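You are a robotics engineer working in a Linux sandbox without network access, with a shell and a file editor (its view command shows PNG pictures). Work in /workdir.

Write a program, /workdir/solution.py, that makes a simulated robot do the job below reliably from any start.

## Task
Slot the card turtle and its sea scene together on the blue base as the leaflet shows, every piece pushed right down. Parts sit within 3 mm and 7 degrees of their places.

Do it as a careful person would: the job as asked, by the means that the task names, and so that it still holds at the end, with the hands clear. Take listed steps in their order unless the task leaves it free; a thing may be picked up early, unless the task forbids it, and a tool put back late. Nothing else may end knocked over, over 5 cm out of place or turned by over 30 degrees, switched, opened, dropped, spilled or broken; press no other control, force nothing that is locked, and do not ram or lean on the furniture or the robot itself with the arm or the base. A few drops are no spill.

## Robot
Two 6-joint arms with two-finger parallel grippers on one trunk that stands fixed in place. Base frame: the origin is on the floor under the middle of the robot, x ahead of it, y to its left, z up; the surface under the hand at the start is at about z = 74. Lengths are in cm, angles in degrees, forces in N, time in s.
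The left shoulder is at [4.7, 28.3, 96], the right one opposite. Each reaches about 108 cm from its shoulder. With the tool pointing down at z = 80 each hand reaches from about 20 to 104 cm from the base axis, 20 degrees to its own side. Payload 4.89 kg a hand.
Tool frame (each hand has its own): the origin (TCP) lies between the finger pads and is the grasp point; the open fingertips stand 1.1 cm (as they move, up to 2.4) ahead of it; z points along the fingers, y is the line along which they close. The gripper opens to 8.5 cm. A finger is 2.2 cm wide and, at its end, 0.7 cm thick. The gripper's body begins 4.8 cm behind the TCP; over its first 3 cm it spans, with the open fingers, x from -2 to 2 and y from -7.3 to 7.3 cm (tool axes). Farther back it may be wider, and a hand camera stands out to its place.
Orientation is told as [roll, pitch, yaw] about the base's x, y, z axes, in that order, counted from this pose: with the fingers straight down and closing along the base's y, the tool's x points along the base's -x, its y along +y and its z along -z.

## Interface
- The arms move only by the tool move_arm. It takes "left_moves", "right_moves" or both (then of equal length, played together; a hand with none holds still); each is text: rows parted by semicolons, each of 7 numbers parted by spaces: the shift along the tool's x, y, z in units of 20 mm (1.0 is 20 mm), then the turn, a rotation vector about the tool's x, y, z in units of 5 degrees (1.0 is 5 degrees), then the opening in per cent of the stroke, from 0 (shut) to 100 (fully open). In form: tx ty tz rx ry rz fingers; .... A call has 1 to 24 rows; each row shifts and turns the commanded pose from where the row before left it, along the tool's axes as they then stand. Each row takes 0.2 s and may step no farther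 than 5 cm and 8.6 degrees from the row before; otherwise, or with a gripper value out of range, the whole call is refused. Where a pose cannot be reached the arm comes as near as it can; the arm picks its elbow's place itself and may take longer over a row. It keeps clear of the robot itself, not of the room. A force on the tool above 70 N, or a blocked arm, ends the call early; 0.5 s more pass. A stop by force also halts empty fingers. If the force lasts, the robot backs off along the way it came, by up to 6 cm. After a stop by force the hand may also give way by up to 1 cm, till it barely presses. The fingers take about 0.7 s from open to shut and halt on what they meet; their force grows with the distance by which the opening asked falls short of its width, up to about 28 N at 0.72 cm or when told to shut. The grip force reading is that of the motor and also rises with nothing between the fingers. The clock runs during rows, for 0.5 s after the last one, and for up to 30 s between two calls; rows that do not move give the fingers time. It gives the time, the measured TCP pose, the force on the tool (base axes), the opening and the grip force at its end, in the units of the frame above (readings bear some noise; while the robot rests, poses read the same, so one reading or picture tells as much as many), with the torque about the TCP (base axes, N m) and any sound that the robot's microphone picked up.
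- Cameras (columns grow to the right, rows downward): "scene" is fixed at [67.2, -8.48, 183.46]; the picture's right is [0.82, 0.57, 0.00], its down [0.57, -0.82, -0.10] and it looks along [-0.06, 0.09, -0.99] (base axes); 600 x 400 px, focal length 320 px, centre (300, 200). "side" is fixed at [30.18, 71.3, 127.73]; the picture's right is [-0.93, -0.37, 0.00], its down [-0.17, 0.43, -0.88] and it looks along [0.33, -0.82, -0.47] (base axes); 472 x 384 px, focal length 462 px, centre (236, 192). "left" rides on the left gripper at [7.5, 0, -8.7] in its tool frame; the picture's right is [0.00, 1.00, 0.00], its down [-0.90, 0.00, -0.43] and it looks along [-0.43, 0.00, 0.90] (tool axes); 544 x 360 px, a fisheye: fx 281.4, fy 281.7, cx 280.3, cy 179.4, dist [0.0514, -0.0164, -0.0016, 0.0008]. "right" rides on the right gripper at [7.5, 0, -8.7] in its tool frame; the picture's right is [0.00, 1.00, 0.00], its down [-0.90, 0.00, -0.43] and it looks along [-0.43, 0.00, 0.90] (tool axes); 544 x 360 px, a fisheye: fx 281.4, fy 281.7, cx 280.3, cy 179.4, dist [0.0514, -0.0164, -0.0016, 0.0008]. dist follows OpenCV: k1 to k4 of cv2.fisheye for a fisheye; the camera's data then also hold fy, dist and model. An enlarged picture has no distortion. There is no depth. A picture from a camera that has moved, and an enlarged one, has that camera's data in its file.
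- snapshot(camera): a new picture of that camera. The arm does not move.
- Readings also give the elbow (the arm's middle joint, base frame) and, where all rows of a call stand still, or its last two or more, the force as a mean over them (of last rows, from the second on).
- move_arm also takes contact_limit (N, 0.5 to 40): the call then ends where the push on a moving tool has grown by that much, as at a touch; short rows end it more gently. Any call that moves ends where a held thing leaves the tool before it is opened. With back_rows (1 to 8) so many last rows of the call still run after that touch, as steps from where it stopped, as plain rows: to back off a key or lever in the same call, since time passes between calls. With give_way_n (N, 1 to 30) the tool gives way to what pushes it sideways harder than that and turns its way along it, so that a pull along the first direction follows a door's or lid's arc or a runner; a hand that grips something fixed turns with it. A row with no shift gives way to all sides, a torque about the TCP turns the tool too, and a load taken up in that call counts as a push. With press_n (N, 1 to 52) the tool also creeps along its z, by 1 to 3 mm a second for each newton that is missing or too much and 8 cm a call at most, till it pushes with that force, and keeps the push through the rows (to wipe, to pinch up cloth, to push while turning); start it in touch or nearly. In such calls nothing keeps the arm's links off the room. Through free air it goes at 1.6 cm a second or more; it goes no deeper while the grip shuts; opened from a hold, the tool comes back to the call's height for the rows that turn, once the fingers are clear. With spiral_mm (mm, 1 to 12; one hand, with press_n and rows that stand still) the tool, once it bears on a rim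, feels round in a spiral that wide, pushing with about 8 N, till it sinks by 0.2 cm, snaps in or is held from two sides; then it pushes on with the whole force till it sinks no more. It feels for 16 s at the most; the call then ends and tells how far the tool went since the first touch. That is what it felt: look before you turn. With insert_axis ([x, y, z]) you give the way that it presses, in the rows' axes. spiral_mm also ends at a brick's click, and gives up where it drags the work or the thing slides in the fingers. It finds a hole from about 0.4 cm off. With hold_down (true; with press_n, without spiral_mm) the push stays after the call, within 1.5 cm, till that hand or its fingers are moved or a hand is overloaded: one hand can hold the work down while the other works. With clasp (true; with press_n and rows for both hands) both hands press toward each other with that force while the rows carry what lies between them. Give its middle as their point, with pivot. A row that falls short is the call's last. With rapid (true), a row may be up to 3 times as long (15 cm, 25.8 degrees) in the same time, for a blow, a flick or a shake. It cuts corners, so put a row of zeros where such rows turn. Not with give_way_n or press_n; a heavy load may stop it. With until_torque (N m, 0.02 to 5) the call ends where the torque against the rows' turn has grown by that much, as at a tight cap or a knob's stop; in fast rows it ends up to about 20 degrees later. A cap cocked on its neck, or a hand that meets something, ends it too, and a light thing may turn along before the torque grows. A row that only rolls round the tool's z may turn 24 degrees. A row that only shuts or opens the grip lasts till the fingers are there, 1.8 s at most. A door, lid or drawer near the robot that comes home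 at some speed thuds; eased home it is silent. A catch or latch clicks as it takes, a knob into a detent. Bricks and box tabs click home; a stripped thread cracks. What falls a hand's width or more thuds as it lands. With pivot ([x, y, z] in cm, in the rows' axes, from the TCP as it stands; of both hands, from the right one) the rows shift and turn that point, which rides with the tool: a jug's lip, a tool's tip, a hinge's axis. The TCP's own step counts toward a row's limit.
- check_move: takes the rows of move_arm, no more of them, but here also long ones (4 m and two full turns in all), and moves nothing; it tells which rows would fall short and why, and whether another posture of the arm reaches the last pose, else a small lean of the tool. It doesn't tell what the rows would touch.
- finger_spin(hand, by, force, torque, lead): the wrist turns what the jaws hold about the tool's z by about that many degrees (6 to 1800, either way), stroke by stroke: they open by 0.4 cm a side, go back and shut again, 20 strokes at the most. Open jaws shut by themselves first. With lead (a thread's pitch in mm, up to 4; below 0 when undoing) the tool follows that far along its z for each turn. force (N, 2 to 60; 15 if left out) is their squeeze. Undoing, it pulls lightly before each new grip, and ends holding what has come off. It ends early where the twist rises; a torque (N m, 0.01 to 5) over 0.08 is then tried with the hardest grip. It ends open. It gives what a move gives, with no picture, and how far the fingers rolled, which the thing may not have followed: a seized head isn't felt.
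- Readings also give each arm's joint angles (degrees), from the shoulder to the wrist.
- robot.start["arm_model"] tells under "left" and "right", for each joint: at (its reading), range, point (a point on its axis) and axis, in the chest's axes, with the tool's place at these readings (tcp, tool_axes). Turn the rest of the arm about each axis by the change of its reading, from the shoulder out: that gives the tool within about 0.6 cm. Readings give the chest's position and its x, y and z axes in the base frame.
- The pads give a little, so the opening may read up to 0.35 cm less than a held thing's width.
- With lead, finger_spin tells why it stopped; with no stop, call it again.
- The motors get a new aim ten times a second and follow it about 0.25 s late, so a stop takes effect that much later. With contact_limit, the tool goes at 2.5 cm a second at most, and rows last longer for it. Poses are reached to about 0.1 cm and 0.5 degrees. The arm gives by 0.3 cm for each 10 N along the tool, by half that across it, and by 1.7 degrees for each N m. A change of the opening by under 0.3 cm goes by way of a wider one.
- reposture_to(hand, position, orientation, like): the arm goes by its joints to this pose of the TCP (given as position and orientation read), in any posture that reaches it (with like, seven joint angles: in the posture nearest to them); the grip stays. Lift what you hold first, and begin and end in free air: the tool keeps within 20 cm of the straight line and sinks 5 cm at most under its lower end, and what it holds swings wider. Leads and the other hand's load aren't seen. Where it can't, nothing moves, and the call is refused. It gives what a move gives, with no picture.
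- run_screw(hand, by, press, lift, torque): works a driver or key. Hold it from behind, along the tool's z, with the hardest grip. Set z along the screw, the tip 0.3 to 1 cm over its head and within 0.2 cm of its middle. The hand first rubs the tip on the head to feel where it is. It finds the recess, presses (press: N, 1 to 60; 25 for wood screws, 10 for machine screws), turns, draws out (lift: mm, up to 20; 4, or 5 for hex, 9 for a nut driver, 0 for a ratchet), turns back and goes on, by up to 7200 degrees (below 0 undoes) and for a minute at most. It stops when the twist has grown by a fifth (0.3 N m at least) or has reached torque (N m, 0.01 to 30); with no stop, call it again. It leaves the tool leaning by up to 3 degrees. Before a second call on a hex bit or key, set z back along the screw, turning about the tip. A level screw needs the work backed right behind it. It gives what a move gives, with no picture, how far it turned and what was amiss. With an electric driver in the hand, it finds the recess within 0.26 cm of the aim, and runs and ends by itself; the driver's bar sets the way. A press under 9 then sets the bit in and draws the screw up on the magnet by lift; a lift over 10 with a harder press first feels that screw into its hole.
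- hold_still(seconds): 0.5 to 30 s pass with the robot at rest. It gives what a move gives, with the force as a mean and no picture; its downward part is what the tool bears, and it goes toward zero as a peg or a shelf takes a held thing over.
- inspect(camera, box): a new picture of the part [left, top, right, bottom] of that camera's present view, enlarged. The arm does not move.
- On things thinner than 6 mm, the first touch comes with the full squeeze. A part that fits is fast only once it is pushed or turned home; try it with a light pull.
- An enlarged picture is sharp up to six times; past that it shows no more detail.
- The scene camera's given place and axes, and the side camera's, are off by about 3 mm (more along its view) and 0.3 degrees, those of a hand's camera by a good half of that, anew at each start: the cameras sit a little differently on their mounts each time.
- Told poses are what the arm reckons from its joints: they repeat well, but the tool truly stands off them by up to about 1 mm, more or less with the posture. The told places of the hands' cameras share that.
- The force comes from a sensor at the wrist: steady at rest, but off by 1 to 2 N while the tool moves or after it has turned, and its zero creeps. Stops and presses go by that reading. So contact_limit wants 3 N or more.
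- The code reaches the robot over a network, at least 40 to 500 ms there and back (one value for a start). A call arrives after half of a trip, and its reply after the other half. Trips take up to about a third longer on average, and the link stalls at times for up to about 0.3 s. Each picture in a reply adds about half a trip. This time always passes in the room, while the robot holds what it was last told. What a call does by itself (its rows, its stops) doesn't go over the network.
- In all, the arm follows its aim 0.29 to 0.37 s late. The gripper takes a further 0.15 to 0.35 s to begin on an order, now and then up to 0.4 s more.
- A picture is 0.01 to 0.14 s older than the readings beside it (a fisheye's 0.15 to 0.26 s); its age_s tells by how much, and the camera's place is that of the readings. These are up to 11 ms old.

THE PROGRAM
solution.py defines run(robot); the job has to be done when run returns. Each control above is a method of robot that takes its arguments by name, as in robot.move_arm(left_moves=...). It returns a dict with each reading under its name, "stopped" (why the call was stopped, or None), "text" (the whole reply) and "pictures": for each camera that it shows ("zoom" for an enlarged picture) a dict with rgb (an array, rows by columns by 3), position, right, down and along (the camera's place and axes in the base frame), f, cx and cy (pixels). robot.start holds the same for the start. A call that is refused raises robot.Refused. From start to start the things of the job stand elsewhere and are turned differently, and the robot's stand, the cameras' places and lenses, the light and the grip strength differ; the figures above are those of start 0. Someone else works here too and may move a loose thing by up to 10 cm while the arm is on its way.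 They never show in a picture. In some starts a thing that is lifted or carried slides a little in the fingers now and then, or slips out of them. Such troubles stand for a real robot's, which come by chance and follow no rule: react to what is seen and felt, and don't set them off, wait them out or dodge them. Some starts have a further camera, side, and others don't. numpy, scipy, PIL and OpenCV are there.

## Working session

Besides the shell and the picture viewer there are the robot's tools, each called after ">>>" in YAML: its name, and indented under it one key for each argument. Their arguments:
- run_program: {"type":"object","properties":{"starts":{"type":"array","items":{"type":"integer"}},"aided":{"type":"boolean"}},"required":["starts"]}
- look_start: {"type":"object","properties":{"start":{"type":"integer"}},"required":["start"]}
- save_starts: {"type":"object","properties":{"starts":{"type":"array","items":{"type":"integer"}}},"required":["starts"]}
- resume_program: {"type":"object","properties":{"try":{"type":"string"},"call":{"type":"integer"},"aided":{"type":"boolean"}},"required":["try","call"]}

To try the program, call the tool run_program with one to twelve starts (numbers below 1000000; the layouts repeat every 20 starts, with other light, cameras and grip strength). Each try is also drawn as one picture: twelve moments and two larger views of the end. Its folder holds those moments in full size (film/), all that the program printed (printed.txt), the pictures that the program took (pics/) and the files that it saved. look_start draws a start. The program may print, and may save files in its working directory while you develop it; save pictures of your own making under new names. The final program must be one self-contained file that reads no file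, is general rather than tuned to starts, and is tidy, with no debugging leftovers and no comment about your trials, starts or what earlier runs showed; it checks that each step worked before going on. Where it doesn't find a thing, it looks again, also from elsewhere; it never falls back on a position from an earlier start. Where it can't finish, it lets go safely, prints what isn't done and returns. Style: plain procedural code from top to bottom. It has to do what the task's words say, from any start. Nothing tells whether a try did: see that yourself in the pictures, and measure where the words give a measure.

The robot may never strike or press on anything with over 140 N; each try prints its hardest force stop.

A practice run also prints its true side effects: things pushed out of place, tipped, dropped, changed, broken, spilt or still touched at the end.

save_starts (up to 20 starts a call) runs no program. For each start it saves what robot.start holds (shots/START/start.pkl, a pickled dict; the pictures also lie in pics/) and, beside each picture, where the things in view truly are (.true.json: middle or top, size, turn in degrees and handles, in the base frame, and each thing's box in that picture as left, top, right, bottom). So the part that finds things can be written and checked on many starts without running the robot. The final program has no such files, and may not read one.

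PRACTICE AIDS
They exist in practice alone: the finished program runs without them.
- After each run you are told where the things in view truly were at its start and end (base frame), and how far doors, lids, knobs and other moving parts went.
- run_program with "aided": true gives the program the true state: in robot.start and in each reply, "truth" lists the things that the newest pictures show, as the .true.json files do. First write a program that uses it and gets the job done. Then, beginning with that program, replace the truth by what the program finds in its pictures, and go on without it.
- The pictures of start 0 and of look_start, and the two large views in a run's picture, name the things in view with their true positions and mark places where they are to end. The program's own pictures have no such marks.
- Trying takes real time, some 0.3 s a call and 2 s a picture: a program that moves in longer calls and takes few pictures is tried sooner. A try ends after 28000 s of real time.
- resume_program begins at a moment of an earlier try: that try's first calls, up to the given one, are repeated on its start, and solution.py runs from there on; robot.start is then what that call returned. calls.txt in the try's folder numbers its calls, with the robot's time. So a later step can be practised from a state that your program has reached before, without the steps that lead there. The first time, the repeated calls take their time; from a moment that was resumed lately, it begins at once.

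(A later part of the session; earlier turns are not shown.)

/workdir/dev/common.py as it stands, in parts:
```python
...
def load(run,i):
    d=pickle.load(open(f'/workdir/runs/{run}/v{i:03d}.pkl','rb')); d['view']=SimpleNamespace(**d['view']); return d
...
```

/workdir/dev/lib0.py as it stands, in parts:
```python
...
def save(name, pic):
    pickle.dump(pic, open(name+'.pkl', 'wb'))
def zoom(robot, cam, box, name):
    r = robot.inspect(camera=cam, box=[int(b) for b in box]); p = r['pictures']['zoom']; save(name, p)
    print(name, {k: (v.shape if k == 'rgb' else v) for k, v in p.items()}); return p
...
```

>>> run_program:
  starts: [99,100,101,102,103,104,105,106,107,108,109,110]
  aided: false

```text
start 99: the program ran to its end; ended at 1007 s after 574 calls; force stops 0; side effects: none; picture: runs/042_start99/film.png
truly, at the start (base frame, cm): long shell rib middle [65.6, 39.9, 79.2], turned -90.0 degrees; short shell rib middle [54.0, 39.7, 78.9], turned -90.0 degrees; short shell rib middle [54.0, -25.7, 78.9], turned -90.0 degrees; large shell arch middle [59.8, 39.7, 78.7], turned -90.0 degrees; medium shell arch middle [48.2, 40.3, 78.5], turned -90.0 degrees; medium shell arch middle [48.2, -25.3, 78.5], turned -90.0 degrees; small shell arch middle [42.4, 39.3, 78.0], turned -90.0 degrees; small shell arch middle [42.4, -24.9, 78.0], turned -90.0 degrees; turtle head middle [59.8, 28.7, 78.9], turned -90.0 degrees; turtle tail middle [42.4, -16.3, 77.4], turned -90.0 degrees; large flipper middle [48.2, 29.0, 77.6], turned -90.0 degrees; large flipper middle [59.8, -18.5, 77.6], turned -90.0 degrees; small flipper middle [42.4, 30.3, 77.2], turned -90.0 degrees; small flipper middle [48.2, -15.0, 77.2], turned -90.0 degrees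; seaweed frond middle [65.6, 26.7, 80.7], turned -90.0 degrees; seaweed frond middle [65.6, -15.3, 80.7], turned -90.0 degrees
truly, at the end (base frame, cm): long shell rib middle [54.0, 7.0, 79.2], turned -91.0 degrees; short shell rib middle [57.0, 7.0, 78.9], turned -91.0 degrees; short shell rib middle [51.0, 7.0, 78.9], turned -91.0 degrees; large shell arch middle [54.0, 7.0, 79.7], turned 180.0 degrees; medium shell arch middle [54.0, 9.7, 79.5], turned 180.0 degrees; medium shell arch middle [53.9, 4.3, 79.5], turned 0.0 degrees; small shell arch middle [54.0, 12.4, 79.0], turned -180.0 degrees; small shell arch middle [53.9, 1.6, 79.0], turned 0.0 degrees; turtle head middle [54.0, 17.6, 78.9], turned -90.0 degrees; turtle tail middle [54.0, -2.7, 77.4], turned -90.0 degrees; large flipper middle [46.7, 11.5, 77.6], turned -90.0 degrees; large flipper middle [61.3, 11.5, 77.6], turned -90.0 degrees; small flipper middle [46.7, 1.9, 77.2], turned -90.0 degrees; small flipper middle [61.3, 1.9, 77.2], turned -90.0 degrees; seaweed frond middle [64.1, 17.8, 80.7], turned -90.0 degrees; seaweed frond middle [64.1, -3.7, 80.7], turned 90.0 degrees
seaweed: it is not in the right hand
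All pieces are in place.

start 100: the program ran to its end; ended at 1054 s after 504 calls; force stops 0; side effects: none; picture: runs/042_start100/film.png
truly, at the start (base frame, cm): long shell rib middle [75.6, 24.9, 79.2], turned -90.0 degrees; short shell rib middle [64.0, 24.7, 78.9], turned -90.0 degrees; short shell rib middle [64.0, -40.7, 78.9], turned -90.0 degrees; large shell arch middle [69.8, 24.7, 78.7], turned -90.0 degrees; medium shell arch middle [58.2, 25.3, 78.5], turned -90.0 degrees; medium shell arch middle [58.2, -40.3, 78.5], turned -90.0 degrees; small shell arch middle [52.4, 24.3, 78.0], turned -90.0 degrees; small shell arch middle [52.4, -39.9, 78.0], turned -90.0 degrees; turtle head middle [69.8, 13.7, 78.9], turned -90.0 degrees; turtle tail middle [52.4, -31.3, 77.4], turned -90.0 degrees; large flipper middle [58.2, 14.1, 77.6], turned -90.0 degrees; large flipper middle [69.8, -33.4, 77.6], turned -90.0 degrees; small flipper middle [52.4, 15.3, 77.2], turned -90.0 degrees; small flipper middle [58.2, -30.0, 77.2], turned -90.0 degrees; seaweed frond middle [75.6, 11.7, 80.7], turned -90.0 degrees; seaweed frond middle [75.6, -30.3, 80.7], turned -90.0 degrees
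truly, at the end (base frame, cm): long shell rib middle [64.0, -8.0, 79.2], turned -89.0 degrees; short shell rib middle [61.0, -8.0, 78.9], turned -89.0 degrees; short shell rib middle [67.0, -8.0, 78.9], turned -89.0 degrees; large shell arch middle [64.0, -8.0, 79.7], turned -180.0 degrees; medium shell arch middle [64.0, -5.3, 79.5], turned 0.0 degrees; medium shell arch middle [64.1, -10.7, 79.5], turned 0.0 degrees; small shell arch middle [63.9, -2.6, 79.0], turned -180.0 degrees; small shell arch middle [64.1, -13.5, 79.0], turned -180.0 degrees; turtle head middle [63.9, 2.6, 78.9], turned -90.0 degrees; turtle tail middle [64.0, -17.7, 77.4], turned -90.0 degrees; large flipper middle [56.7, -3.5, 77.6], turned -90.0 degrees; large flipper middle [71.3, -3.5, 77.6], turned -90.0 degrees; small flipper middle [56.7, -13.1, 77.2], turned -90.0 degrees; small flipper middle [71.3, -13.1, 77.2], turned -90.0 degrees; seaweed frond middle [74.1, 2.9, 80.7], turned -90.0 degrees; seaweed frond middle [74.1, -18.7, 80.7], turned -90.0 degrees
All pieces are in place.

start 101: the program ran to its end; ended at 1005 s after 507 calls; force stops 0; side effects: none; picture: runs/042_start101/film.png
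truly, at the start (base frame, cm): long shell rib middle [70.6, 34.9, 79.2], turned -90.0 degrees; short shell rib middle [59.0, 34.7, 78.9], turned -90.0 degrees; short shell rib middle [59.0, -30.7, 78.9], turned -90.0 degrees; large shell arch middle [64.8, 34.7, 78.7], turned -90.0 degrees; medium shell arch middle [53.2, 35.3, 78.5], turned -90.0 degrees; medium shell arch middle [53.2, -30.3, 78.5], turned -90.0 degrees; small shell arch middle [47.4, 34.3, 78.0], turned -90.0 degrees; small shell arch middle [47.4, -29.9, 78.0], turned -90.0 degrees; turtle head middle [64.8, 23.7, 78.9], turned -90.0 degrees; turtle tail middle [47.4, -21.3, 77.4], turned -90.0 degrees; large flipper middle [53.2, 24.0, 77.6], turned -90.0 degrees; large flipper middle [64.8, -23.5, 77.6], turned -90.0 degrees; small flipper middle [47.4, 25.3, 77.2], turned -90.0 degrees; small flipper middle [53.2, -20.0, 77.2], turned -90.0 degrees; seaweed frond middle [70.6, 21.7, 80.7], turned -90.0 degrees; seaweed frond middle [70.6, -20.3, 80.7], turned -90.0 degrees
truly, at the end (base frame, cm): long shell rib middle [58.9, 2.0, 79.2], turned -91.0 degrees; short shell rib middle [61.9, 2.0, 78.9], turned -91.0 degrees; short shell rib middle [55.9, 2.0, 78.9], turned -91.0 degrees; large shell arch middle [58.9, 2.0, 79.7], turned -180.0 degrees; medium shell arch middle [58.9, 4.7, 79.5], turned -180.0 degrees; medium shell arch middle [58.8, -0.7, 79.5], turned -180.0 degrees; small shell arch middle [58.9, 7.4, 79.0], turned 0.0 degrees; small shell arch middle [58.8, -3.4, 79.0], turned -180.0 degrees; turtle head middle [58.9, 12.7, 78.9], turned -90.0 degrees; turtle tail middle [58.9, -7.7, 77.4], turned -90.0 degrees; large flipper middle [51.6, 6.5, 77.6], turned -90.0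 degrees; large flipper middle [66.2, 6.5, 77.6], turned -90.0 degrees; small flipper middle [51.6, -3.1, 77.2], turned -90.0 degrees; small flipper middle [66.2, -3.1, 77.2], turned -90.0 degrees; seaweed frond middle [69.0, 12.8, 80.7], turned -90.0 degrees; seaweed frond middle [69.0, -8.8, 80.7], turned -90.0 degrees
All pieces are in place.

start 102: the program ran to its end; ended at 1016 s after 507 calls; force stops 0; side effects: none; picture: runs/042_start102/film.png
truly, at the start (base frame, cm): long shell rib middle [75.6, 39.9, 79.2], turned -90.0 degrees; short shell rib middle [64.0, 39.7, 78.9], turned -90.0 degrees; short shell rib middle [64.0, -25.7, 78.9], turned -90.0 degrees; large shell arch middle [69.8, 39.7, 78.7], turned -90.0 degrees; medium shell arch middle [58.2, 40.3, 78.5], turned -90.0 degrees; medium shell arch middle [58.2, -25.3, 78.5], turned -90.0 degrees; small shell arch middle [52.4, 39.3, 78.0], turned -90.0 degrees; small shell arch middle [52.4, -24.9, 78.0], turned -90.0 degrees; turtle head middle [69.8, 28.7, 78.9], turned -90.0 degrees; turtle tail middle [52.4, -16.3, 77.4], turned -90.0 degrees; large flipper middle [58.2, 29.0, 77.6], turned -90.0 degrees; large flipper middle [69.8, -18.5, 77.6], turned -90.0 degrees; small flipper middle [52.4, 30.3, 77.2], turned -90.0 degrees; small flipper middle [58.2, -15.0, 77.2], turned -90.0 degrees; seaweed frond middle [75.6, 26.7, 80.7], turned -90.0 degrees; seaweed frond middle [75.6, -15.3, 80.7], turned -90.0 degrees
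truly, at the end (base frame, cm): long shell rib middle [64.0, 7.0, 79.2], turned -91.0 degrees; short shell rib middle [67.0, 7.0, 78.9], turned -91.0 degrees; short shell rib middle [61.0, 7.0, 78.9], turned -91.0 degrees; large shell arch middle [64.0, 7.0, 79.7], turned 0.0 degrees; medium shell arch middle [64.0, 9.7, 79.5], turned -180.0 degrees; medium shell arch middle [64.0, 4.3, 79.5], turned 0.0 degrees; small shell arch middle [64.0, 12.4, 79.0], turned -180.0 degrees; small shell arch middle [63.9, 1.6, 79.0], turned 0.0 degrees; turtle head middle [64.0, 17.7, 78.9], turned -90.0 degrees; turtle tail middle [64.1, -2.7, 77.4], turned -90.0 degrees; large flipper middle [56.7, 11.5, 77.6], turned -90.0 degrees; large flipper middle [71.3, 11.5, 77.6], turned -90.0 degrees; small flipper middle [56.7, 1.9, 77.2], turned -90.0 degrees; small flipper middle [71.3, 1.9, 77.2], turned -90.0 degrees; seaweed frond middle [74.1, 17.9, 80.7], turned -90.0 degrees; seaweed frond middle [74.1, -3.7, 80.7], turned -90.0 degrees
All pieces are in place.

start 103: the program ran to its end; ended at 1036 s after 543 calls; force stops 0; side effects: none; picture: runs/042_start103/film.png
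truly, at the start (base frame, cm): long shell rib middle [80.6, 39.9, 79.2], turned -90.0 degrees; short shell rib middle [69.0, 39.7, 78.9], turned -90.0 degrees; short shell rib middle [69.0, -25.7, 78.9], turned -90.0 degrees; large shell arch middle [74.8, 39.7, 78.7], turned -90.0 degrees; medium shell arch middle [63.2, 40.3, 78.5], turned -90.0 degrees; medium shell arch middle [63.2, -25.3, 78.5], turned -90.0 degrees; small shell arch middle [57.4, 39.3, 78.0], turned -90.0 degrees; small shell arch middle [57.4, -24.9, 78.0], turned -90.0 degrees; turtle head middle [74.8, 28.7, 78.9], turned -90.0 degrees; turtle tail middle [57.4, -16.3, 77.4], turned -90.0 degrees; large flipper middle [63.2, 29.1, 77.6], turned -90.0 degrees; large flipper middle [74.8, -18.4, 77.6], turned -90.0 degrees; small flipper middle [57.4, 30.3, 77.2], turned -90.0 degrees; small flipper middle [63.2, -15.0, 77.2], turned -90.0 degrees; seaweed frond middle [80.6, 26.7, 80.7], turned -90.0 degrees; seaweed frond middle [80.6, -15.3, 80.7], turned -90.0 degrees
truly, at the end (base frame, cm): long shell rib middle [69.0, 7.0, 79.2], turned -90.0 degrees; short shell rib middle [72.0, 7.1, 78.9], turned -90.0 degrees; short shell rib middle [66.0, 7.0, 78.9], turned -90.0 degrees; large shell arch middle [69.0, 7.0, 79.7], turned 0.0 degrees; medium shell arch middle [69.0, 9.8, 79.5], turned 0.0 degrees; medium shell arch middle [69.0, 4.3, 79.5], turned -180.0 degrees; small shell arch middle [69.0, 12.5, 79.0], turned 0.0 degrees; small shell arch middle [69.1, 1.6, 79.0], turned 0.0 degrees; turtle head middle [69.0, 17.7, 78.9], turned -90.0 degrees; turtle tail middle [69.0, -2.7, 77.4], turned -90.0 degrees; large flipper middle [61.7, 11.4, 77.6], turned -90.0 degrees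; large flipper middle [76.3, 11.5, 77.6], turned -90.0 degrees; small flipper middle [61.7, 1.9, 77.2], turned -90.0 degrees; small flipper middle [76.3, 1.9, 77.2], turned -90.0 degrees; seaweed frond middle [79.1, 17.8, 80.7], turned -90.0 degrees; seaweed frond middle [79.1, -3.7, 80.7], turned -90.0 degrees
small arch: the left hand stopped in row 13 (left hand): the held thing left the tool; the commanded pose is now the measured one
All pieces are in place.

start 104: the program ran to its end; ended at 1345 s after 637 calls; force stops 0; side effects: none; picture: runs/042_start104/film.png
truly, at the start (base frame, cm): long shell rib middle [80.6, 39.9, 79.2], turned -90.0 degrees; short shell rib middle [69.0, 39.7, 78.9], turned -90.0 degrees; short shell rib middle [69.0, -25.7, 78.9], turned -90.0 degrees; large shell arch middle [74.8, 39.7, 78.7], turned -90.0 degrees; medium shell arch middle [63.2, 40.3, 78.5], turned -90.0 degrees; medium shell arch middle [63.2, -25.3, 78.5], turned -90.0 degrees; small shell arch middle [57.4, 39.3, 78.0], turned -90.0 degrees; small shell arch middle [57.4, -24.9, 78.0], turned -90.0 degrees; turtle head middle [74.8, 28.7, 78.9], turned -90.0 degrees; turtle tail middle [57.4, -16.3, 77.4], turned -90.0 degrees; large flipper middle [63.2, 29.0, 77.6], turned -90.0 degrees; large flipper middle [74.8, -18.5, 77.6], turned -90.0 degrees; small flipper middle [57.4, 30.3, 77.2], turned -90.0 degrees; small flipper middle [63.2, -15.0, 77.2], turned -90.0 degrees; seaweed frond middle [80.6, 26.7, 80.7], turned -90.0 degrees; seaweed frond middle [80.6, -15.3, 80.7], turned -90.0 degrees
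truly, at the end (base frame, cm): long shell rib middle [68.9, 7.1, 79.2], turned -90.0 degrees; short shell rib middle [71.9, 7.1, 78.9], turned -90.0 degrees; short shell rib middle [65.9, 7.0, 78.9], turned -90.0 degrees; large shell arch middle [68.9, 7.0, 79.7], turned -180.0 degrees; medium shell arch middle [68.9, 9.7, 79.5], turned 0.0 degrees; medium shell arch middle [68.9, 4.3, 79.5], turned 0.0 degrees; small shell arch middle [68.9, 12.4, 79.0], turned 0.0 degrees; small shell arch middle [68.9, 1.7, 79.0], turned 0.0 degrees; turtle head middle [68.9, 17.6, 78.9], turned -90.0 degrees; turtle tail middle [69.0, -2.7, 77.4], turned -90.0 degrees; large flipper middle [61.7, 11.5, 77.6], turned -90.0 degrees; large flipper middle [76.2, 11.5, 77.6], turned -90.0 degrees; small flipper middle [61.6, 1.9, 77.2], turned -90.0 degrees; small flipper middle [76.2, 1.9, 77.2], turned -90.0 degrees; seaweed frond middle [79.1, 17.8, 80.7], turned -90.0 degrees; seaweed frond middle [79.0, -3.7, 80.7], turned -90.0 degrees
short rib: the left hand stopped in row 8 (left hand): the held thing left the tool; the commanded pose is now the measured one
large flipper: the right hand stopped in row 7 (right hand): the held thing left the tool; the commanded pose is now the measured one
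sign: the right hand stopped in row 8 (right hand): the held thing left the tool; the commanded pose is now the measured one
All pieces are in place.

start 105: the program ran to its end; ended at 1235 s after 621 calls; force stops 0; side effects: none; picture: runs/042_start105/film.png
truly, at the start (base frame, cm): long shell rib middle [80.6, 29.9, 79.2], turned -90.0 degrees; short shell rib middle [69.0, 29.7, 78.9], turned -90.0 degrees; short shell rib middle [69.0, -35.7, 78.9], turned -90.0 degrees; large shell arch middle [74.8, 29.7, 78.7], turned -90.0 degrees; medium shell arch middle [63.2, 30.3, 78.5], turned -90.0 degrees; medium shell arch middle [63.2, -35.3, 78.5], turned -90.0 degrees; small shell arch middle [57.4, 29.3, 78.0], turned -90.0 degrees; small shell arch middle [57.4, -34.9, 78.0], turned -90.0 degrees; turtle head middle [74.8, 18.7, 78.9], turned -90.0 degrees; turtle tail middle [57.4, -26.3, 77.4], turned -90.0 degrees; large flipper middle [63.2, 19.1, 77.6], turned -90.0 degrees; large flipper middle [74.8, -28.4, 77.6], turned -90.0 degrees; small flipper middle [57.4, 20.3, 77.2], turned -90.0 degrees; small flipper middle [63.2, -25.0, 77.2], turned -90.0 degrees; seaweed frond middle [80.6, 16.7, 80.7], turned -90.0 degrees; seaweed frond middle [80.6, -25.3, 80.7], turned -90.0 degrees
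truly, at the end (base frame, cm): long shell rib middle [69.0, -2.9, 79.2], turned -89.0 degrees; short shell rib middle [72.0, -2.9, 78.9], turned -89.0 degrees; short shell rib middle [66.0, -2.9, 78.9], turned -89.0 degrees; large shell arch middle [69.0, -2.9, 79.7], turned -179.0 degrees; medium shell arch middle [69.0, -0.2, 79.5], turned 1.0 degrees; medium shell arch middle [69.0, -5.6, 79.5], turned 0.0 degrees; small shell arch middle [68.9, 2.5, 79.0], turned 0.0 degrees; small shell arch middle [69.1, -8.3, 79.0], turned 0.0 degrees; turtle head middle [68.9, 7.7, 78.9], turned -90.0 degrees; turtle tail middle [69.0, -12.7, 77.4], turned -90.0 degrees; large flipper middle [61.6, 1.5, 77.6], turned -90.0 degrees; large flipper middle [76.3, 1.6, 77.6], turned -90.0 degrees; small flipper middle [61.7, -8.0, 77.2], turned -90.0 degrees; small flipper middle [76.3, -8.0, 77.2], turned -90.0 degrees; seaweed frond middle [79.0, 7.9, 80.7], turned -90.0 degrees; seaweed frond middle [79.1, -13.7, 80.7], turned -90.0 degrees
short rib: the left hand stopped in row 8 (left hand): the held thing left the tool; the commanded pose is now the measured one
All pieces are in place.

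start 106: the program ran to its end; ended at 916 s after 507 calls; force stops 0; side effects: none; picture: runs/042_start106/film.png
truly, at the start (base frame, cm): long shell rib middle [65.6, 29.9, 79.2], turned -90.0 degrees; short shell rib middle [54.0, 29.7, 78.9], turned -90.0 degrees; short shell rib middle [54.0, -35.7, 78.9], turned -90.0 degrees; large shell arch middle [59.8, 29.7, 78.7], turned -90.0 degrees; medium shell arch middle [48.2, 30.3, 78.5], turned -90.0 degrees; medium shell arch middle [48.2, -35.3, 78.5], turned -90.0 degrees; small shell arch middle [42.4, 29.3, 78.0], turned -90.0 degrees; small shell arch middle [42.4, -34.9, 78.0], turned -90.0 degrees; turtle head middle [59.8, 18.7, 78.9], turned -90.0 degrees; turtle tail middle [42.4, -26.3, 77.4], turned -90.0 degrees; large flipper middle [48.2, 19.0, 77.6], turned -90.0 degrees; large flipper middle [59.8, -28.5, 77.6], turned -90.0 degrees; small flipper middle [42.4, 20.3, 77.2], turned -90.0 degrees; small flipper middle [48.2, -25.0, 77.2], turned -90.0 degrees; seaweed frond middle [65.6, 16.7, 80.7], turned -90.0 degrees; seaweed frond middle [65.6, -25.3, 80.7], turned -90.0 degrees
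truly, at the end (base frame, cm): long shell rib middle [54.0, -3.0, 79.2], turned -91.0 degrees; short shell rib middle [57.0, -3.0, 78.9], turned -91.0 degrees; short shell rib middle [51.0, -3.0, 78.9], turned -91.0 degrees; large shell arch middle [54.0, -3.0, 79.7], turned 0.0 degrees; medium shell arch middle [54.0, -0.3, 79.5], turned 0.0 degrees; medium shell arch middle [53.9, -5.6, 79.5], turned 0.0 degrees; small shell arch middle [54.0, 2.4, 79.0], turned 0.0 degrees; small shell arch middle [53.9, -8.3, 79.0], turned -180.0 degrees; turtle head middle [54.0, 7.6, 78.9], turned -90.0 degrees; turtle tail middle [53.9, -12.8, 77.4], turned -90.0 degrees; large flipper middle [46.6, 1.4, 77.6], turned -90.0 degrees; large flipper middle [61.2, 1.4, 77.6], turned -90.0 degrees; small flipper middle [46.7, -8.1, 77.2], turned -90.0 degrees; small flipper middle [61.2, -8.2, 77.2], turned -90.0 degrees; seaweed frond middle [64.1, 7.8, 80.7], turned -90.0 degrees; seaweed frond middle [64.1, -13.8, 80.7], turned -90.0 degrees
All pieces are in place.

start 107: the program ran to its end; ended at 952 s after 513 calls; force stops 0; side effects: none; picture: runs/042_start107/film.png
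truly, at the start (base frame, cm): long shell rib middle [75.6, 34.9, 79.2], turned -90.0 degrees; short shell rib middle [64.0, 34.7, 78.9], turned -90.0 degrees; short shell rib middle [64.0, -30.7, 78.9], turned -90.0 degrees; large shell arch middle [69.8, 34.7, 78.7], turned -90.0 degrees; medium shell arch middle [58.2, 35.3, 78.5], turned -90.0 degrees; medium shell arch middle [58.2, -30.3, 78.5], turned -90.0 degrees; small shell arch middle [52.4, 34.3, 78.0], turned -90.0 degrees; small shell arch middle [52.4, -29.9, 78.0], turned -90.0 degrees; turtle head middle [69.8, 23.7, 78.9], turned -90.0 degrees; turtle tail middle [52.4, -21.3, 77.4], turned -90.0 degrees; large flipper middle [58.2, 24.0, 77.6], turned -90.0 degrees; large flipper middle [69.8, -23.5, 77.6], turned -90.0 degrees; small flipper middle [52.4, 25.3, 77.2], turned -90.0 degrees; small flipper middle [58.2, -20.0, 77.2], turned -90.0 degrees; seaweed frond middle [75.6, 21.7, 80.7], turned -90.0 degrees; seaweed frond middle [75.6, -20.3, 80.7], turned -90.0 degrees
truly, at the end (base frame, cm): long shell rib middle [64.0, 2.0, 79.2], turned -89.0 degrees; short shell rib middle [67.0, 2.1, 78.9], turned -89.0 degrees; short shell rib middle [61.0, 2.0, 78.9], turned -89.0 degrees; large shell arch middle [64.0, 2.0, 79.7], turned -180.0 degrees; medium shell arch middle [63.9, 4.7, 79.5], turned 0.0 degrees; medium shell arch middle [64.0, -0.7, 79.5], turned -180.0 degrees; small shell arch middle [63.9, 7.4, 79.0], turned 0.0 degrees; small shell arch middle [64.1, -3.3, 79.0], turned 0.0 degrees; turtle head middle [64.0, 12.7, 78.9], turned -90.0 degrees; turtle tail middle [64.0, -7.7, 77.4], turned -90.0 degrees; large flipper middle [56.7, 6.4, 77.6], turned -90.0 degrees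; large flipper middle [71.3, 6.5, 77.6], turned -90.0 degrees; small flipper middle [56.7, -3.1, 77.2], turned -90.0 degrees; small flipper middle [71.3, -3.1, 77.2], turned -90.0 degrees; seaweed frond middle [74.3, 12.8, 80.7], turned -90.0 degrees; seaweed frond middle [74.1, -8.8, 80.7], turned -90.0 degrees
All pieces are in place.

start 108: the program ran to its end; ended at 903 s after 522 calls; force stops 0; side effects: none; picture: runs/042_start108/film.png
truly, at the start (base frame, cm): long shell rib middle [80.6, 34.9, 79.2], turned -90.0 degrees; short shell rib middle [69.0, 34.7, 78.9], turned -90.0 degrees; short shell rib middle [69.0, -30.7, 78.9], turned -90.0 degrees; large shell arch middle [74.8, 34.7, 78.7], turned -90.0 degrees; medium shell arch middle [63.2, 35.3, 78.5], turned -90.0 degrees; medium shell arch middle [63.2, -30.3, 78.5], turned -90.0 degrees; small shell arch middle [57.4, 34.3, 78.0], turned -90.0 degrees; small shell arch middle [57.4, -29.9, 78.0], turned -90.0 degrees; turtle head middle [74.8, 23.7, 78.9], turned -90.0 degrees; turtle tail middle [57.4, -21.3, 77.4], turned -90.0 degrees; large flipper middle [63.2, 24.1, 77.6], turned -90.0 degrees; large flipper middle [74.8, -23.4, 77.6], turned -90.0 degrees; small flipper middle [57.4, 25.3, 77.2], turned -90.0 degrees; small flipper middle [63.2, -20.0, 77.2], turned -90.0 degrees; seaweed frond middle [80.6, 21.7, 80.7], turned -90.0 degrees; seaweed frond middle [80.6, -20.3, 80.7], turned -90.0 degrees
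truly, at the end (base frame, cm): long shell rib middle [69.0, 2.1, 79.2], turned -90.0 degrees; short shell rib middle [72.0, 2.1, 78.9], turned -90.0 degrees; short shell rib middle [66.0, 2.1, 78.9], turned -90.0 degrees; large shell arch middle [69.0, 2.1, 79.7], turned -180.0 degrees; medium shell arch middle [69.0, 4.8, 79.5], turned -180.0 degrees; medium shell arch middle [69.0, -0.6, 79.5], turned -180.0 degrees; small shell arch middle [69.0, 7.5, 79.0], turned 0.0 degrees; small shell arch middle [69.0, -3.3, 79.0], turned 0.0 degrees; turtle head middle [69.0, 12.7, 78.9], turned -90.0 degrees; turtle tail middle [69.0, -7.6, 77.4], turned -90.0 degrees; large flipper middle [61.7, 6.5, 77.6], turned -90.0 degrees; large flipper middle [76.3, 6.5, 77.6], turned -90.0 degrees; small flipper middle [61.7, -3.0, 77.2], turned -90.0 degrees; small flipper middle [76.3, -3.0, 77.2], turned -90.0 degrees; seaweed frond middle [79.1, 12.9, 80.7], turned -90.0 degrees; seaweed frond middle [79.1, -8.8, 80.7], turned -90.0 degrees
All pieces are in place.

start 109: the program ran to its end; ended at 921 s after 507 calls; force stops 0; side effects: none; picture: runs/042_start109/film.png
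truly, at the start (base frame, cm): long shell rib middle [70.6, 39.9, 79.2], turned -90.0 degrees; short shell rib middle [59.0, 39.7, 78.9], turned -90.0 degrees; short shell rib middle [59.0, -25.7, 78.9], turned -90.0 degrees; large shell arch middle [64.8, 39.7, 78.7], turned -90.0 degrees; medium shell arch middle [53.2, 40.3, 78.5], turned -90.0 degrees; medium shell arch middle [53.2, -25.3, 78.5], turned -90.0 degrees; small shell arch middle [47.4, 39.3, 78.0], turned -90.0 degrees; small shell arch middle [47.4, -24.9, 78.0], turned -90.0 degrees; turtle head middle [64.8, 28.7, 78.9], turned -90.0 degrees; turtle tail middle [47.4, -16.3, 77.4], turned -90.0 degrees; large flipper middle [53.2, 29.0, 77.6], turned -90.0 degrees; large flipper middle [64.8, -18.5, 77.6], turned -90.0 degrees; small flipper middle [47.4, 30.3, 77.2], turned -90.0 degrees; small flipper middle [53.2, -15.0, 77.2], turned -90.0 degrees; seaweed frond middle [70.6, 26.7, 80.7], turned -90.0 degrees; seaweed frond middle [70.6, -15.3, 80.7], turned -90.0 degrees
truly, at the end (base frame, cm): long shell rib middle [59.0, 7.0, 79.2], turned -89.0 degrees; short shell rib middle [62.0, 7.1, 78.9], turned -89.0 degrees; short shell rib middle [56.0, 7.0, 78.9], turned -89.0 degrees; large shell arch middle [58.9, 7.1, 79.7], turned 0.0 degrees; medium shell arch middle [58.9, 9.7, 79.5], turned 0.0 degrees; medium shell arch middle [59.0, 4.3, 79.5], turned 0.0 degrees; small shell arch middle [58.9, 12.5, 79.0], turned 0.0 degrees; small shell arch middle [59.1, 1.7, 79.0], turned 0.0 degrees; turtle head middle [58.9, 17.7, 78.9], turned -90.0 degrees; turtle tail middle [59.0, -2.7, 77.4], turned -90.0 degrees; large flipper middle [51.7, 11.5, 77.6], turned -90.0 degrees; large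 flipper middle [66.2, 11.5, 77.6], turned -90.0 degrees; small flipper middle [51.6, 1.9, 77.2], turned -90.0 degrees; small flipper middle [66.2, 1.9, 77.2], turned -90.0 degrees; seaweed frond middle [69.0, 17.9, 80.7], turned -90.0 degrees; seaweed frond middle [69.1, -3.8, 80.7], turned -90.0 degrees
All pieces are in place.

start 110: the program ran to its end; ended at 997 s after 520 calls; force stops 0; side effects: none; picture: runs/042_start110/film.png
truly, at the start (base frame, cm): long shell rib middle [85.6, 34.9, 79.2], turned -90.0 degrees; short shell rib middle [74.0, 34.7, 78.9], turned -90.0 degrees; short shell rib middle [74.0, -30.7, 78.9], turned -90.0 degrees; large shell arch middle [79.8, 34.7, 78.7], turned -90.0 degrees; medium shell arch middle [68.2, 35.3, 78.5], turned -90.0 degrees; medium shell arch middle [68.2, -30.3, 78.5], turned -90.0 degrees; small shell arch middle [62.4, 34.3, 78.0], turned -90.0 degrees; small shell arch middle [62.4, -29.9, 78.0], turned -90.0 degrees; turtle head middle [79.8, 23.7, 78.9], turned -90.0 degrees; turtle tail middle [62.4, -21.3, 77.4], turned -90.0 degrees; large flipper middle [68.2, 24.0, 77.6], turned -90.0 degrees; large flipper middle [79.8, -23.5, 77.6], turned -90.0 degrees; small flipper middle [62.4, 25.3, 77.2], turned -90.0 degrees; small flipper middle [68.2, -20.0, 77.2], turned -90.0 degrees; seaweed frond middle [85.6, 21.7, 80.7], turned -90.0 degrees; seaweed frond middle [85.6, -20.3, 80.7], turned -90.0 degrees
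truly, at the end (base frame, cm): long shell rib middle [74.0, 2.0, 79.2], turned -89.0 degrees; short shell rib middle [77.0, 2.0, 78.9], turned -89.0 degrees; short shell rib middle [71.0, 2.0, 78.9], turned -89.0 degrees; large shell arch middle [74.0, 2.0, 79.7], turned -179.0 degrees; medium shell arch middle [74.0, 4.8, 79.5], turned -180.0 degrees; medium shell arch middle [74.1, -0.7, 79.5], turned -180.0 degrees; small shell arch middle [73.9, 7.5, 79.0], turned -180.0 degrees; small shell arch middle [74.0, -3.4, 79.0], turned 0.0 degrees; turtle head middle [74.0, 12.7, 78.9], turned -90.0 degrees; turtle tail middle [74.0, -7.8, 77.4], turned -90.0 degrees; large flipper middle [66.7, 6.5, 77.6], turned -90.0 degrees; large flipper middle [81.3, 6.5, 77.6], turned -90.0 degrees; small flipper middle [66.7, -3.1, 77.2], turned -90.0 degrees; small flipper middle [81.3, -3.1, 77.2], turned -90.0 degrees; seaweed frond middle [84.1, 12.8, 80.7], turned -90.0 degrees; seaweed frond middle [84.1, -8.8, 80.7], turned -90.0 degrees
All pieces are in place.
```

```bash
cd /workdir; md5sum solution.py; ls runs/042_start99 runs/042_start99/film; grep -n "seaweed" -A3 src/b_kit.py | sed -n 1,30p | cut -c1-200; cat runs/042_start99/printed.txt; ls dev
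```

```text
7816b158dd4ead9467f84317a4e3ce33  solution.py
runs/042_start99:
calls.txt
film
film.png
pics
printed.txt
solution.py

runs/042_start99/film:
00_0s.png
01_40s.png
02_65s.png
03_135s.png
04_193s.png
05_242s.png
06_336s.png
07_416s.png
08_573s.png
09_787s.png
10_876s.png
11_1007s.png
30:    [("sign", 0, 10.1), ("seaweed", -10.8, 10.1), ("seaweed", 10.8, 10.1)],
31-    [("coral", 0.4, -10.1), ("starfish", -10.8, -10.1), ("fish", 10.6, -10.1)],
32-]
33-LEAFLET = [entry for step in STEPS for entry in step]
--
58:    "seaweed": [
59-        1.15, .12, 1.15, .36, .99, .54, .99, .73, 1.28, 1.14, 1.55, 2.19, 2.23, 3.31, 2.28, 3.73, 2.17, 4.59,
60-        2.08, 4.56, 1.09, 2.29, .86, 2.22, .63, 2.5, .57, 2.65, .61, 3.01, 1.02, 3.6, .65, 4.37, .69, 4.67,
61-        1.05, 5.19, 1.02, 5.35, .66, 5.85, .62, 6.24, .92, 6.83, .55, 7.41, .45, 7.73, .62, 8.31, .6, 8.51,
--
81:    "sign": ("white", 2.2), "seaweed": ("teal", 1.8),
82-    "starfish": ("red", 1.8), "coral": ("pink", 1.8), "fish": ("purple", 1.8),
83-}
84-SLOTS = [(x, y, PIECES[name][1] + 0.06) for name, x, y in LEAFLET if PIECES[name][1]]
seaweed: it is not in the right hand
All pieces are in place.
avg.pkl
ba.py
build.sh
common.py
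data.py
e1.py
e2.py
e3.py
e4.py
e5.py
e6.py
final_A.py
lib0.py
log.py
odd.sh
resume.py
sol_025.py
strokes.pkl
sub.py
t_68.py
t_85.py
t_85b.py
t_anchor.py
t_arm.py
t_avg.py
t_cal.py
t_chain.py
t_col.py
t_edge.py
t_fit.py
t_flat.py
t_gully.py
t_gully2.py
t_hand.py
t_hues.py
t_hunt.py
t_low.py
t_normal.py
t_plan.py
t_reach.py
t_recal.py
t_set.py
t_shift.py
t_slide.py
t_survey.py
t_survey2.py
t_table.py
t_tray.py
tilts.py
trace.py
trace2.py
v1.py
v2.py
v3.py
v4.py
v5.py
viz.py
```

View /workdir/runs/042_start99/film.png

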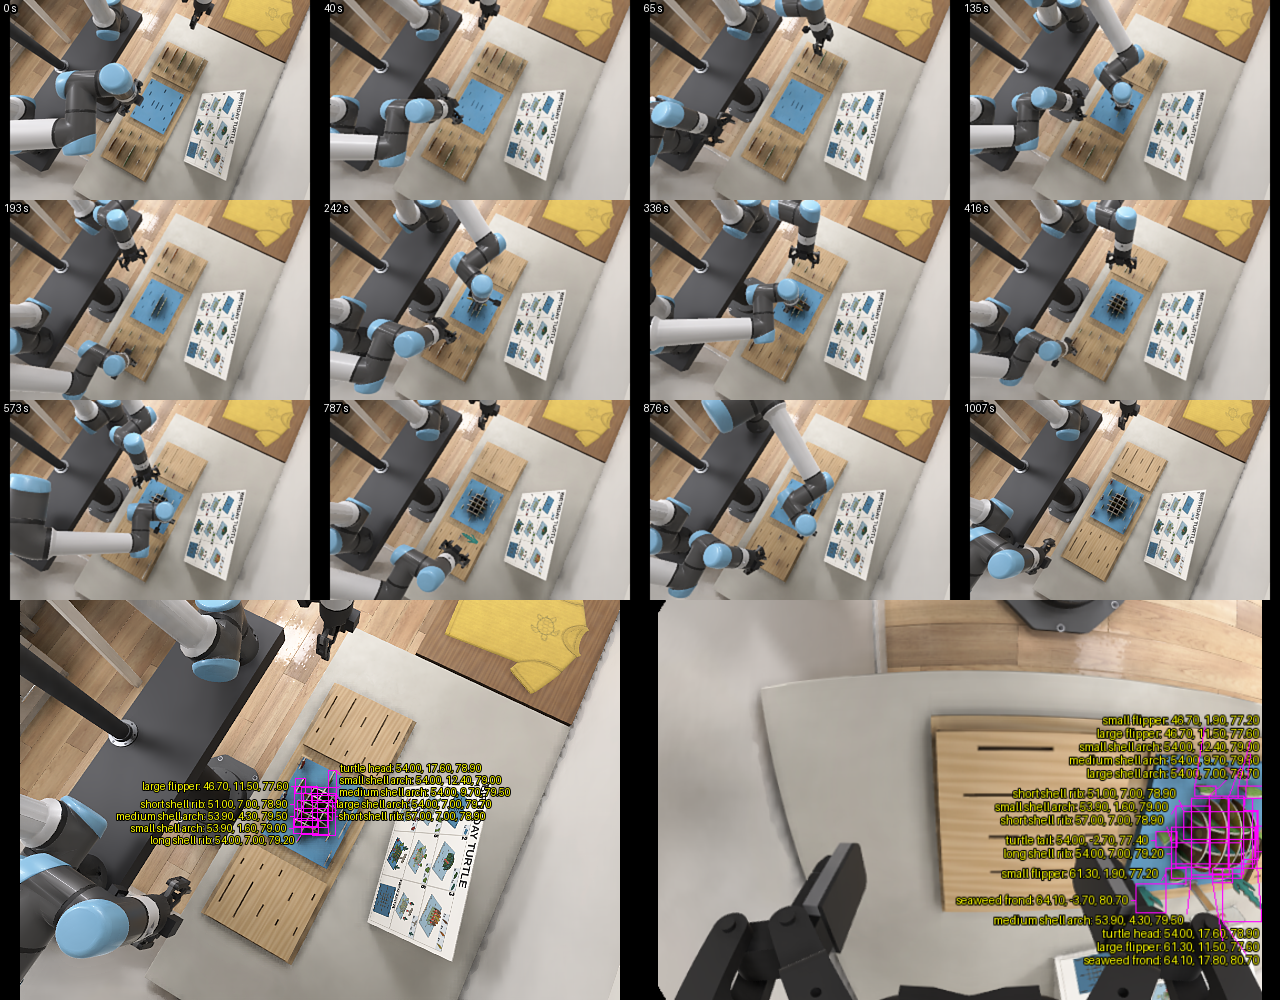

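```bash
cd /workdir; ls runs/042_start99/pics | tail -12; tail -12 runs/042_start99/calls.txt | cut -c1-160; python - <<'E'
import glob
from PIL import Image, ImageDraw
for tag,starts in (('a',range(99,105)),('b',range(105,111))):
    sheet=Image.new('RGB',(1800,1200))
    for i,s in enumerate(starts):
        fs=sorted(f for f in glob.glob(f'runs/042_start{s}/pics/*.png')+glob.glob(f'runs/042_start{s}/pics/*.jpg') if 'zoom' in f)
        print(s,len(fs),fs[-1],Image.open(fs[-1]).size)
E
```

```text
604_zoom.json
604_zoom.png
609_zoom.json
609_zoom.png
612_zoom.json
612_zoom.png
617_zoom.json
617_zoom.png
620_zoom.json
620_zoom.png
623_zoom.json
623_zoom.png
563 990.7 s move_arm
564 993.7 s move_arm
565 995.8 s move_arm
566 995.8 s inspect
567 998.2 s move_arm
568 999.5 s move_arm
569 999.6 s inspect
570 1002.1 s move_arm
571 1003.3 s move_arm
572 1003.4 s inspect
573 1005.7 s move_arm
574 1007.0 s move_arm
99 92 runs/042_start99/pics/623_zoom.png (544, 544)
100 83 runs/042_start100/pics/552_zoom.png (544, 544)
101 84 runs/042_start101/pics/555_zoom.png (544, 544)
102 84 runs/042_start102/pics/554_zoom.png (544, 544)
103 91 runs/042_start103/pics/591_zoom.png (544, 544)
104 108 runs/042_start104/pics/690_zoom.png (544, 544)
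105 108 runs/042_start105/pics/673_zoom.png (544, 544)
106 84 runs/042_start106/pics/553_zoom.png (544, 544)
107 84 runs/042_start107/pics/559_zoom.png (544, 544)
108 88 runs/042_start108/pics/569_zoom.png (544, 544)
109 84 runs/042_start109/pics/554_zoom.png (544, 544)
110 86 runs/042_start110/pics/568_zoom.png (544, 544)
```

```bash
cd /workdir; mkdir -p /tmp/v; python - <<'E'
import glob
from PIL import Image, ImageDraw
for s in (99,):
    fs=sorted(glob.glob(f'runs/042_start{s}/pics/*zoom.png'))[-6:]
    sheet=Image.new('RGB',(1632,1088))
    for i,f in enumerate(fs):
        im=Image.open(f).convert('RGB'); ImageDraw.Draw(im).text((5,5),f[5:],fill=(255,0,0)); sheet.paste(im,(544*(i%3),544*(i//3)))
    sheet.save('/tmp/v/last99.png')
E
```

```text
(no output)
```

View /tmp/v/last99.png

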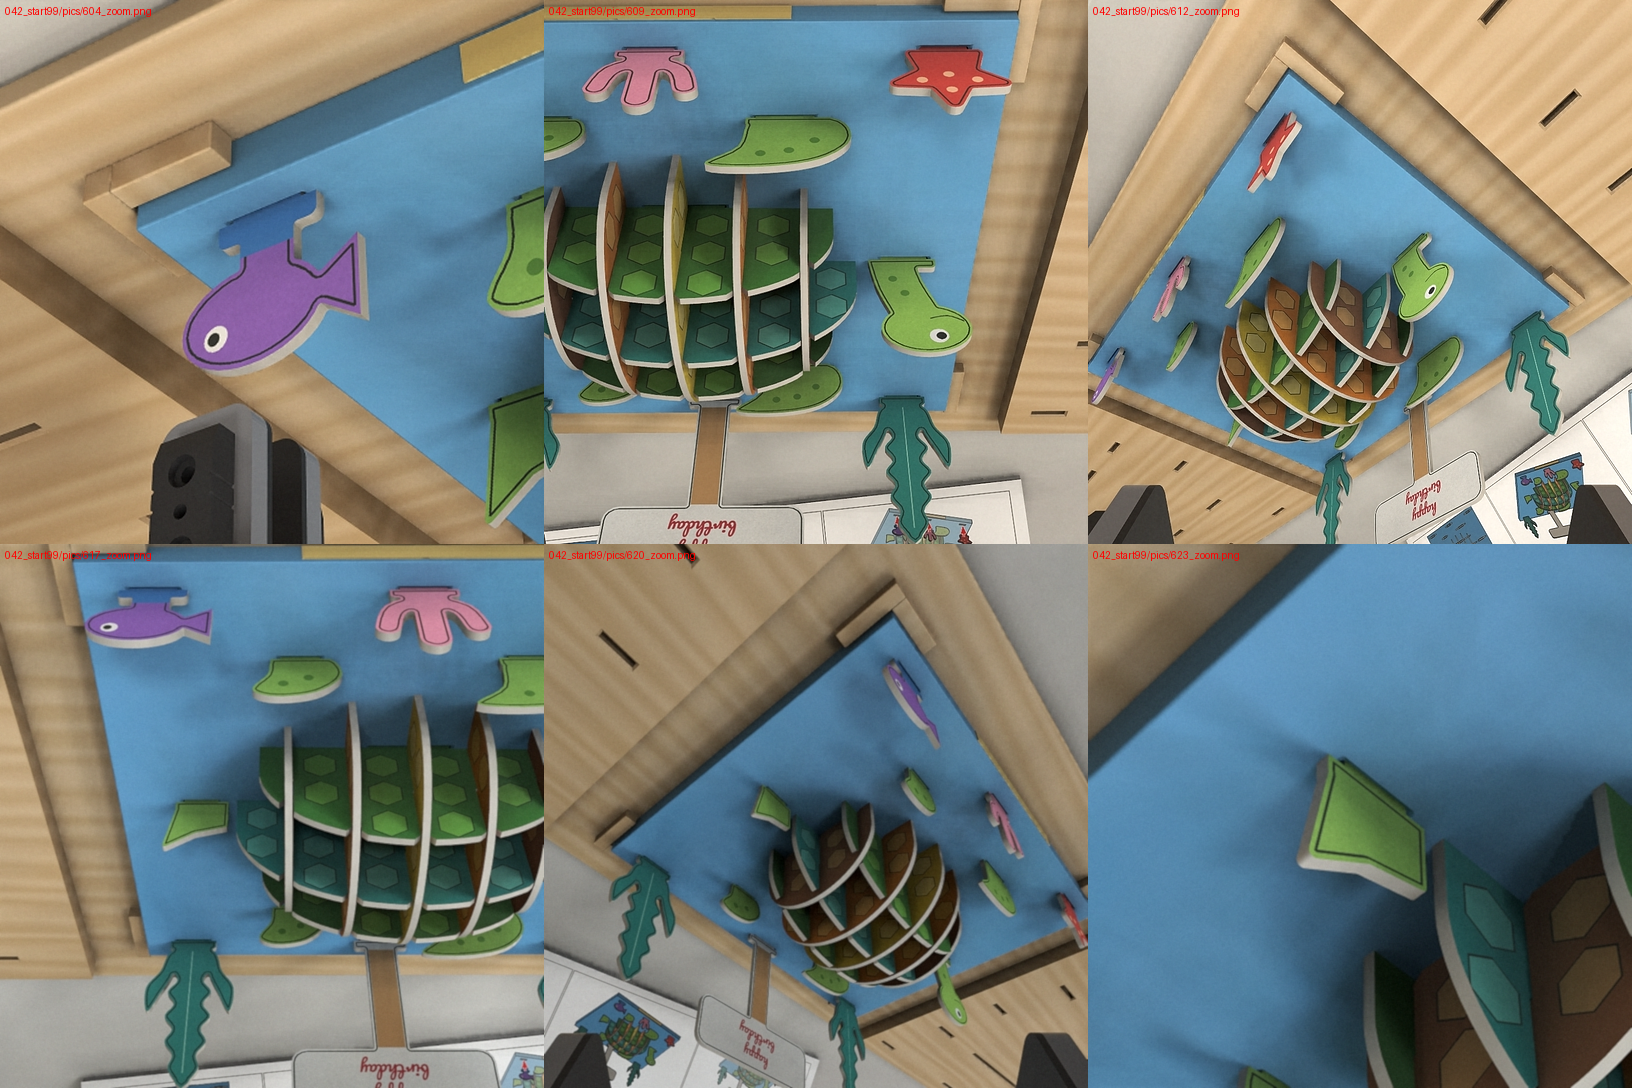

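```bash
cd /workdir; python - <<'E'
import glob, json, numpy as np
from PIL import Image, ImageDraw
def fronts(s):
    fs=sorted(glob.glob(f'runs/042_start{s}/pics/*zoom.png'))[-12:]
    out=[]
    for f in fs:
        j=json.load(open(f[:-3]+'json'))
        r=np.array(j['right'])
        if abs(r[1])>0.97 and j['f']<900: out.append(f)
    return out[-2:]
for tag,starts in (('a',range(100,106)),('b',range(106,111))):
    sheet=Image.new('RGB',(1760,1320))
    for i,s in enumerate(starts):
        for k,f in enumerate(fronts(s)):
            im=Image.open(f).convert('RGB').rotate(180).resize((440,440),Image.LANCZOS); ImageDraw.Draw(im).text((5,5),f[9:],fill=(255,0,0)); sheet.paste(im,(880*(i%2)+440*k,440*(i//2)))
    sheet.save(f'/tmp/v/fronts_{tag}.png')
E
```

```text
(no output)
```

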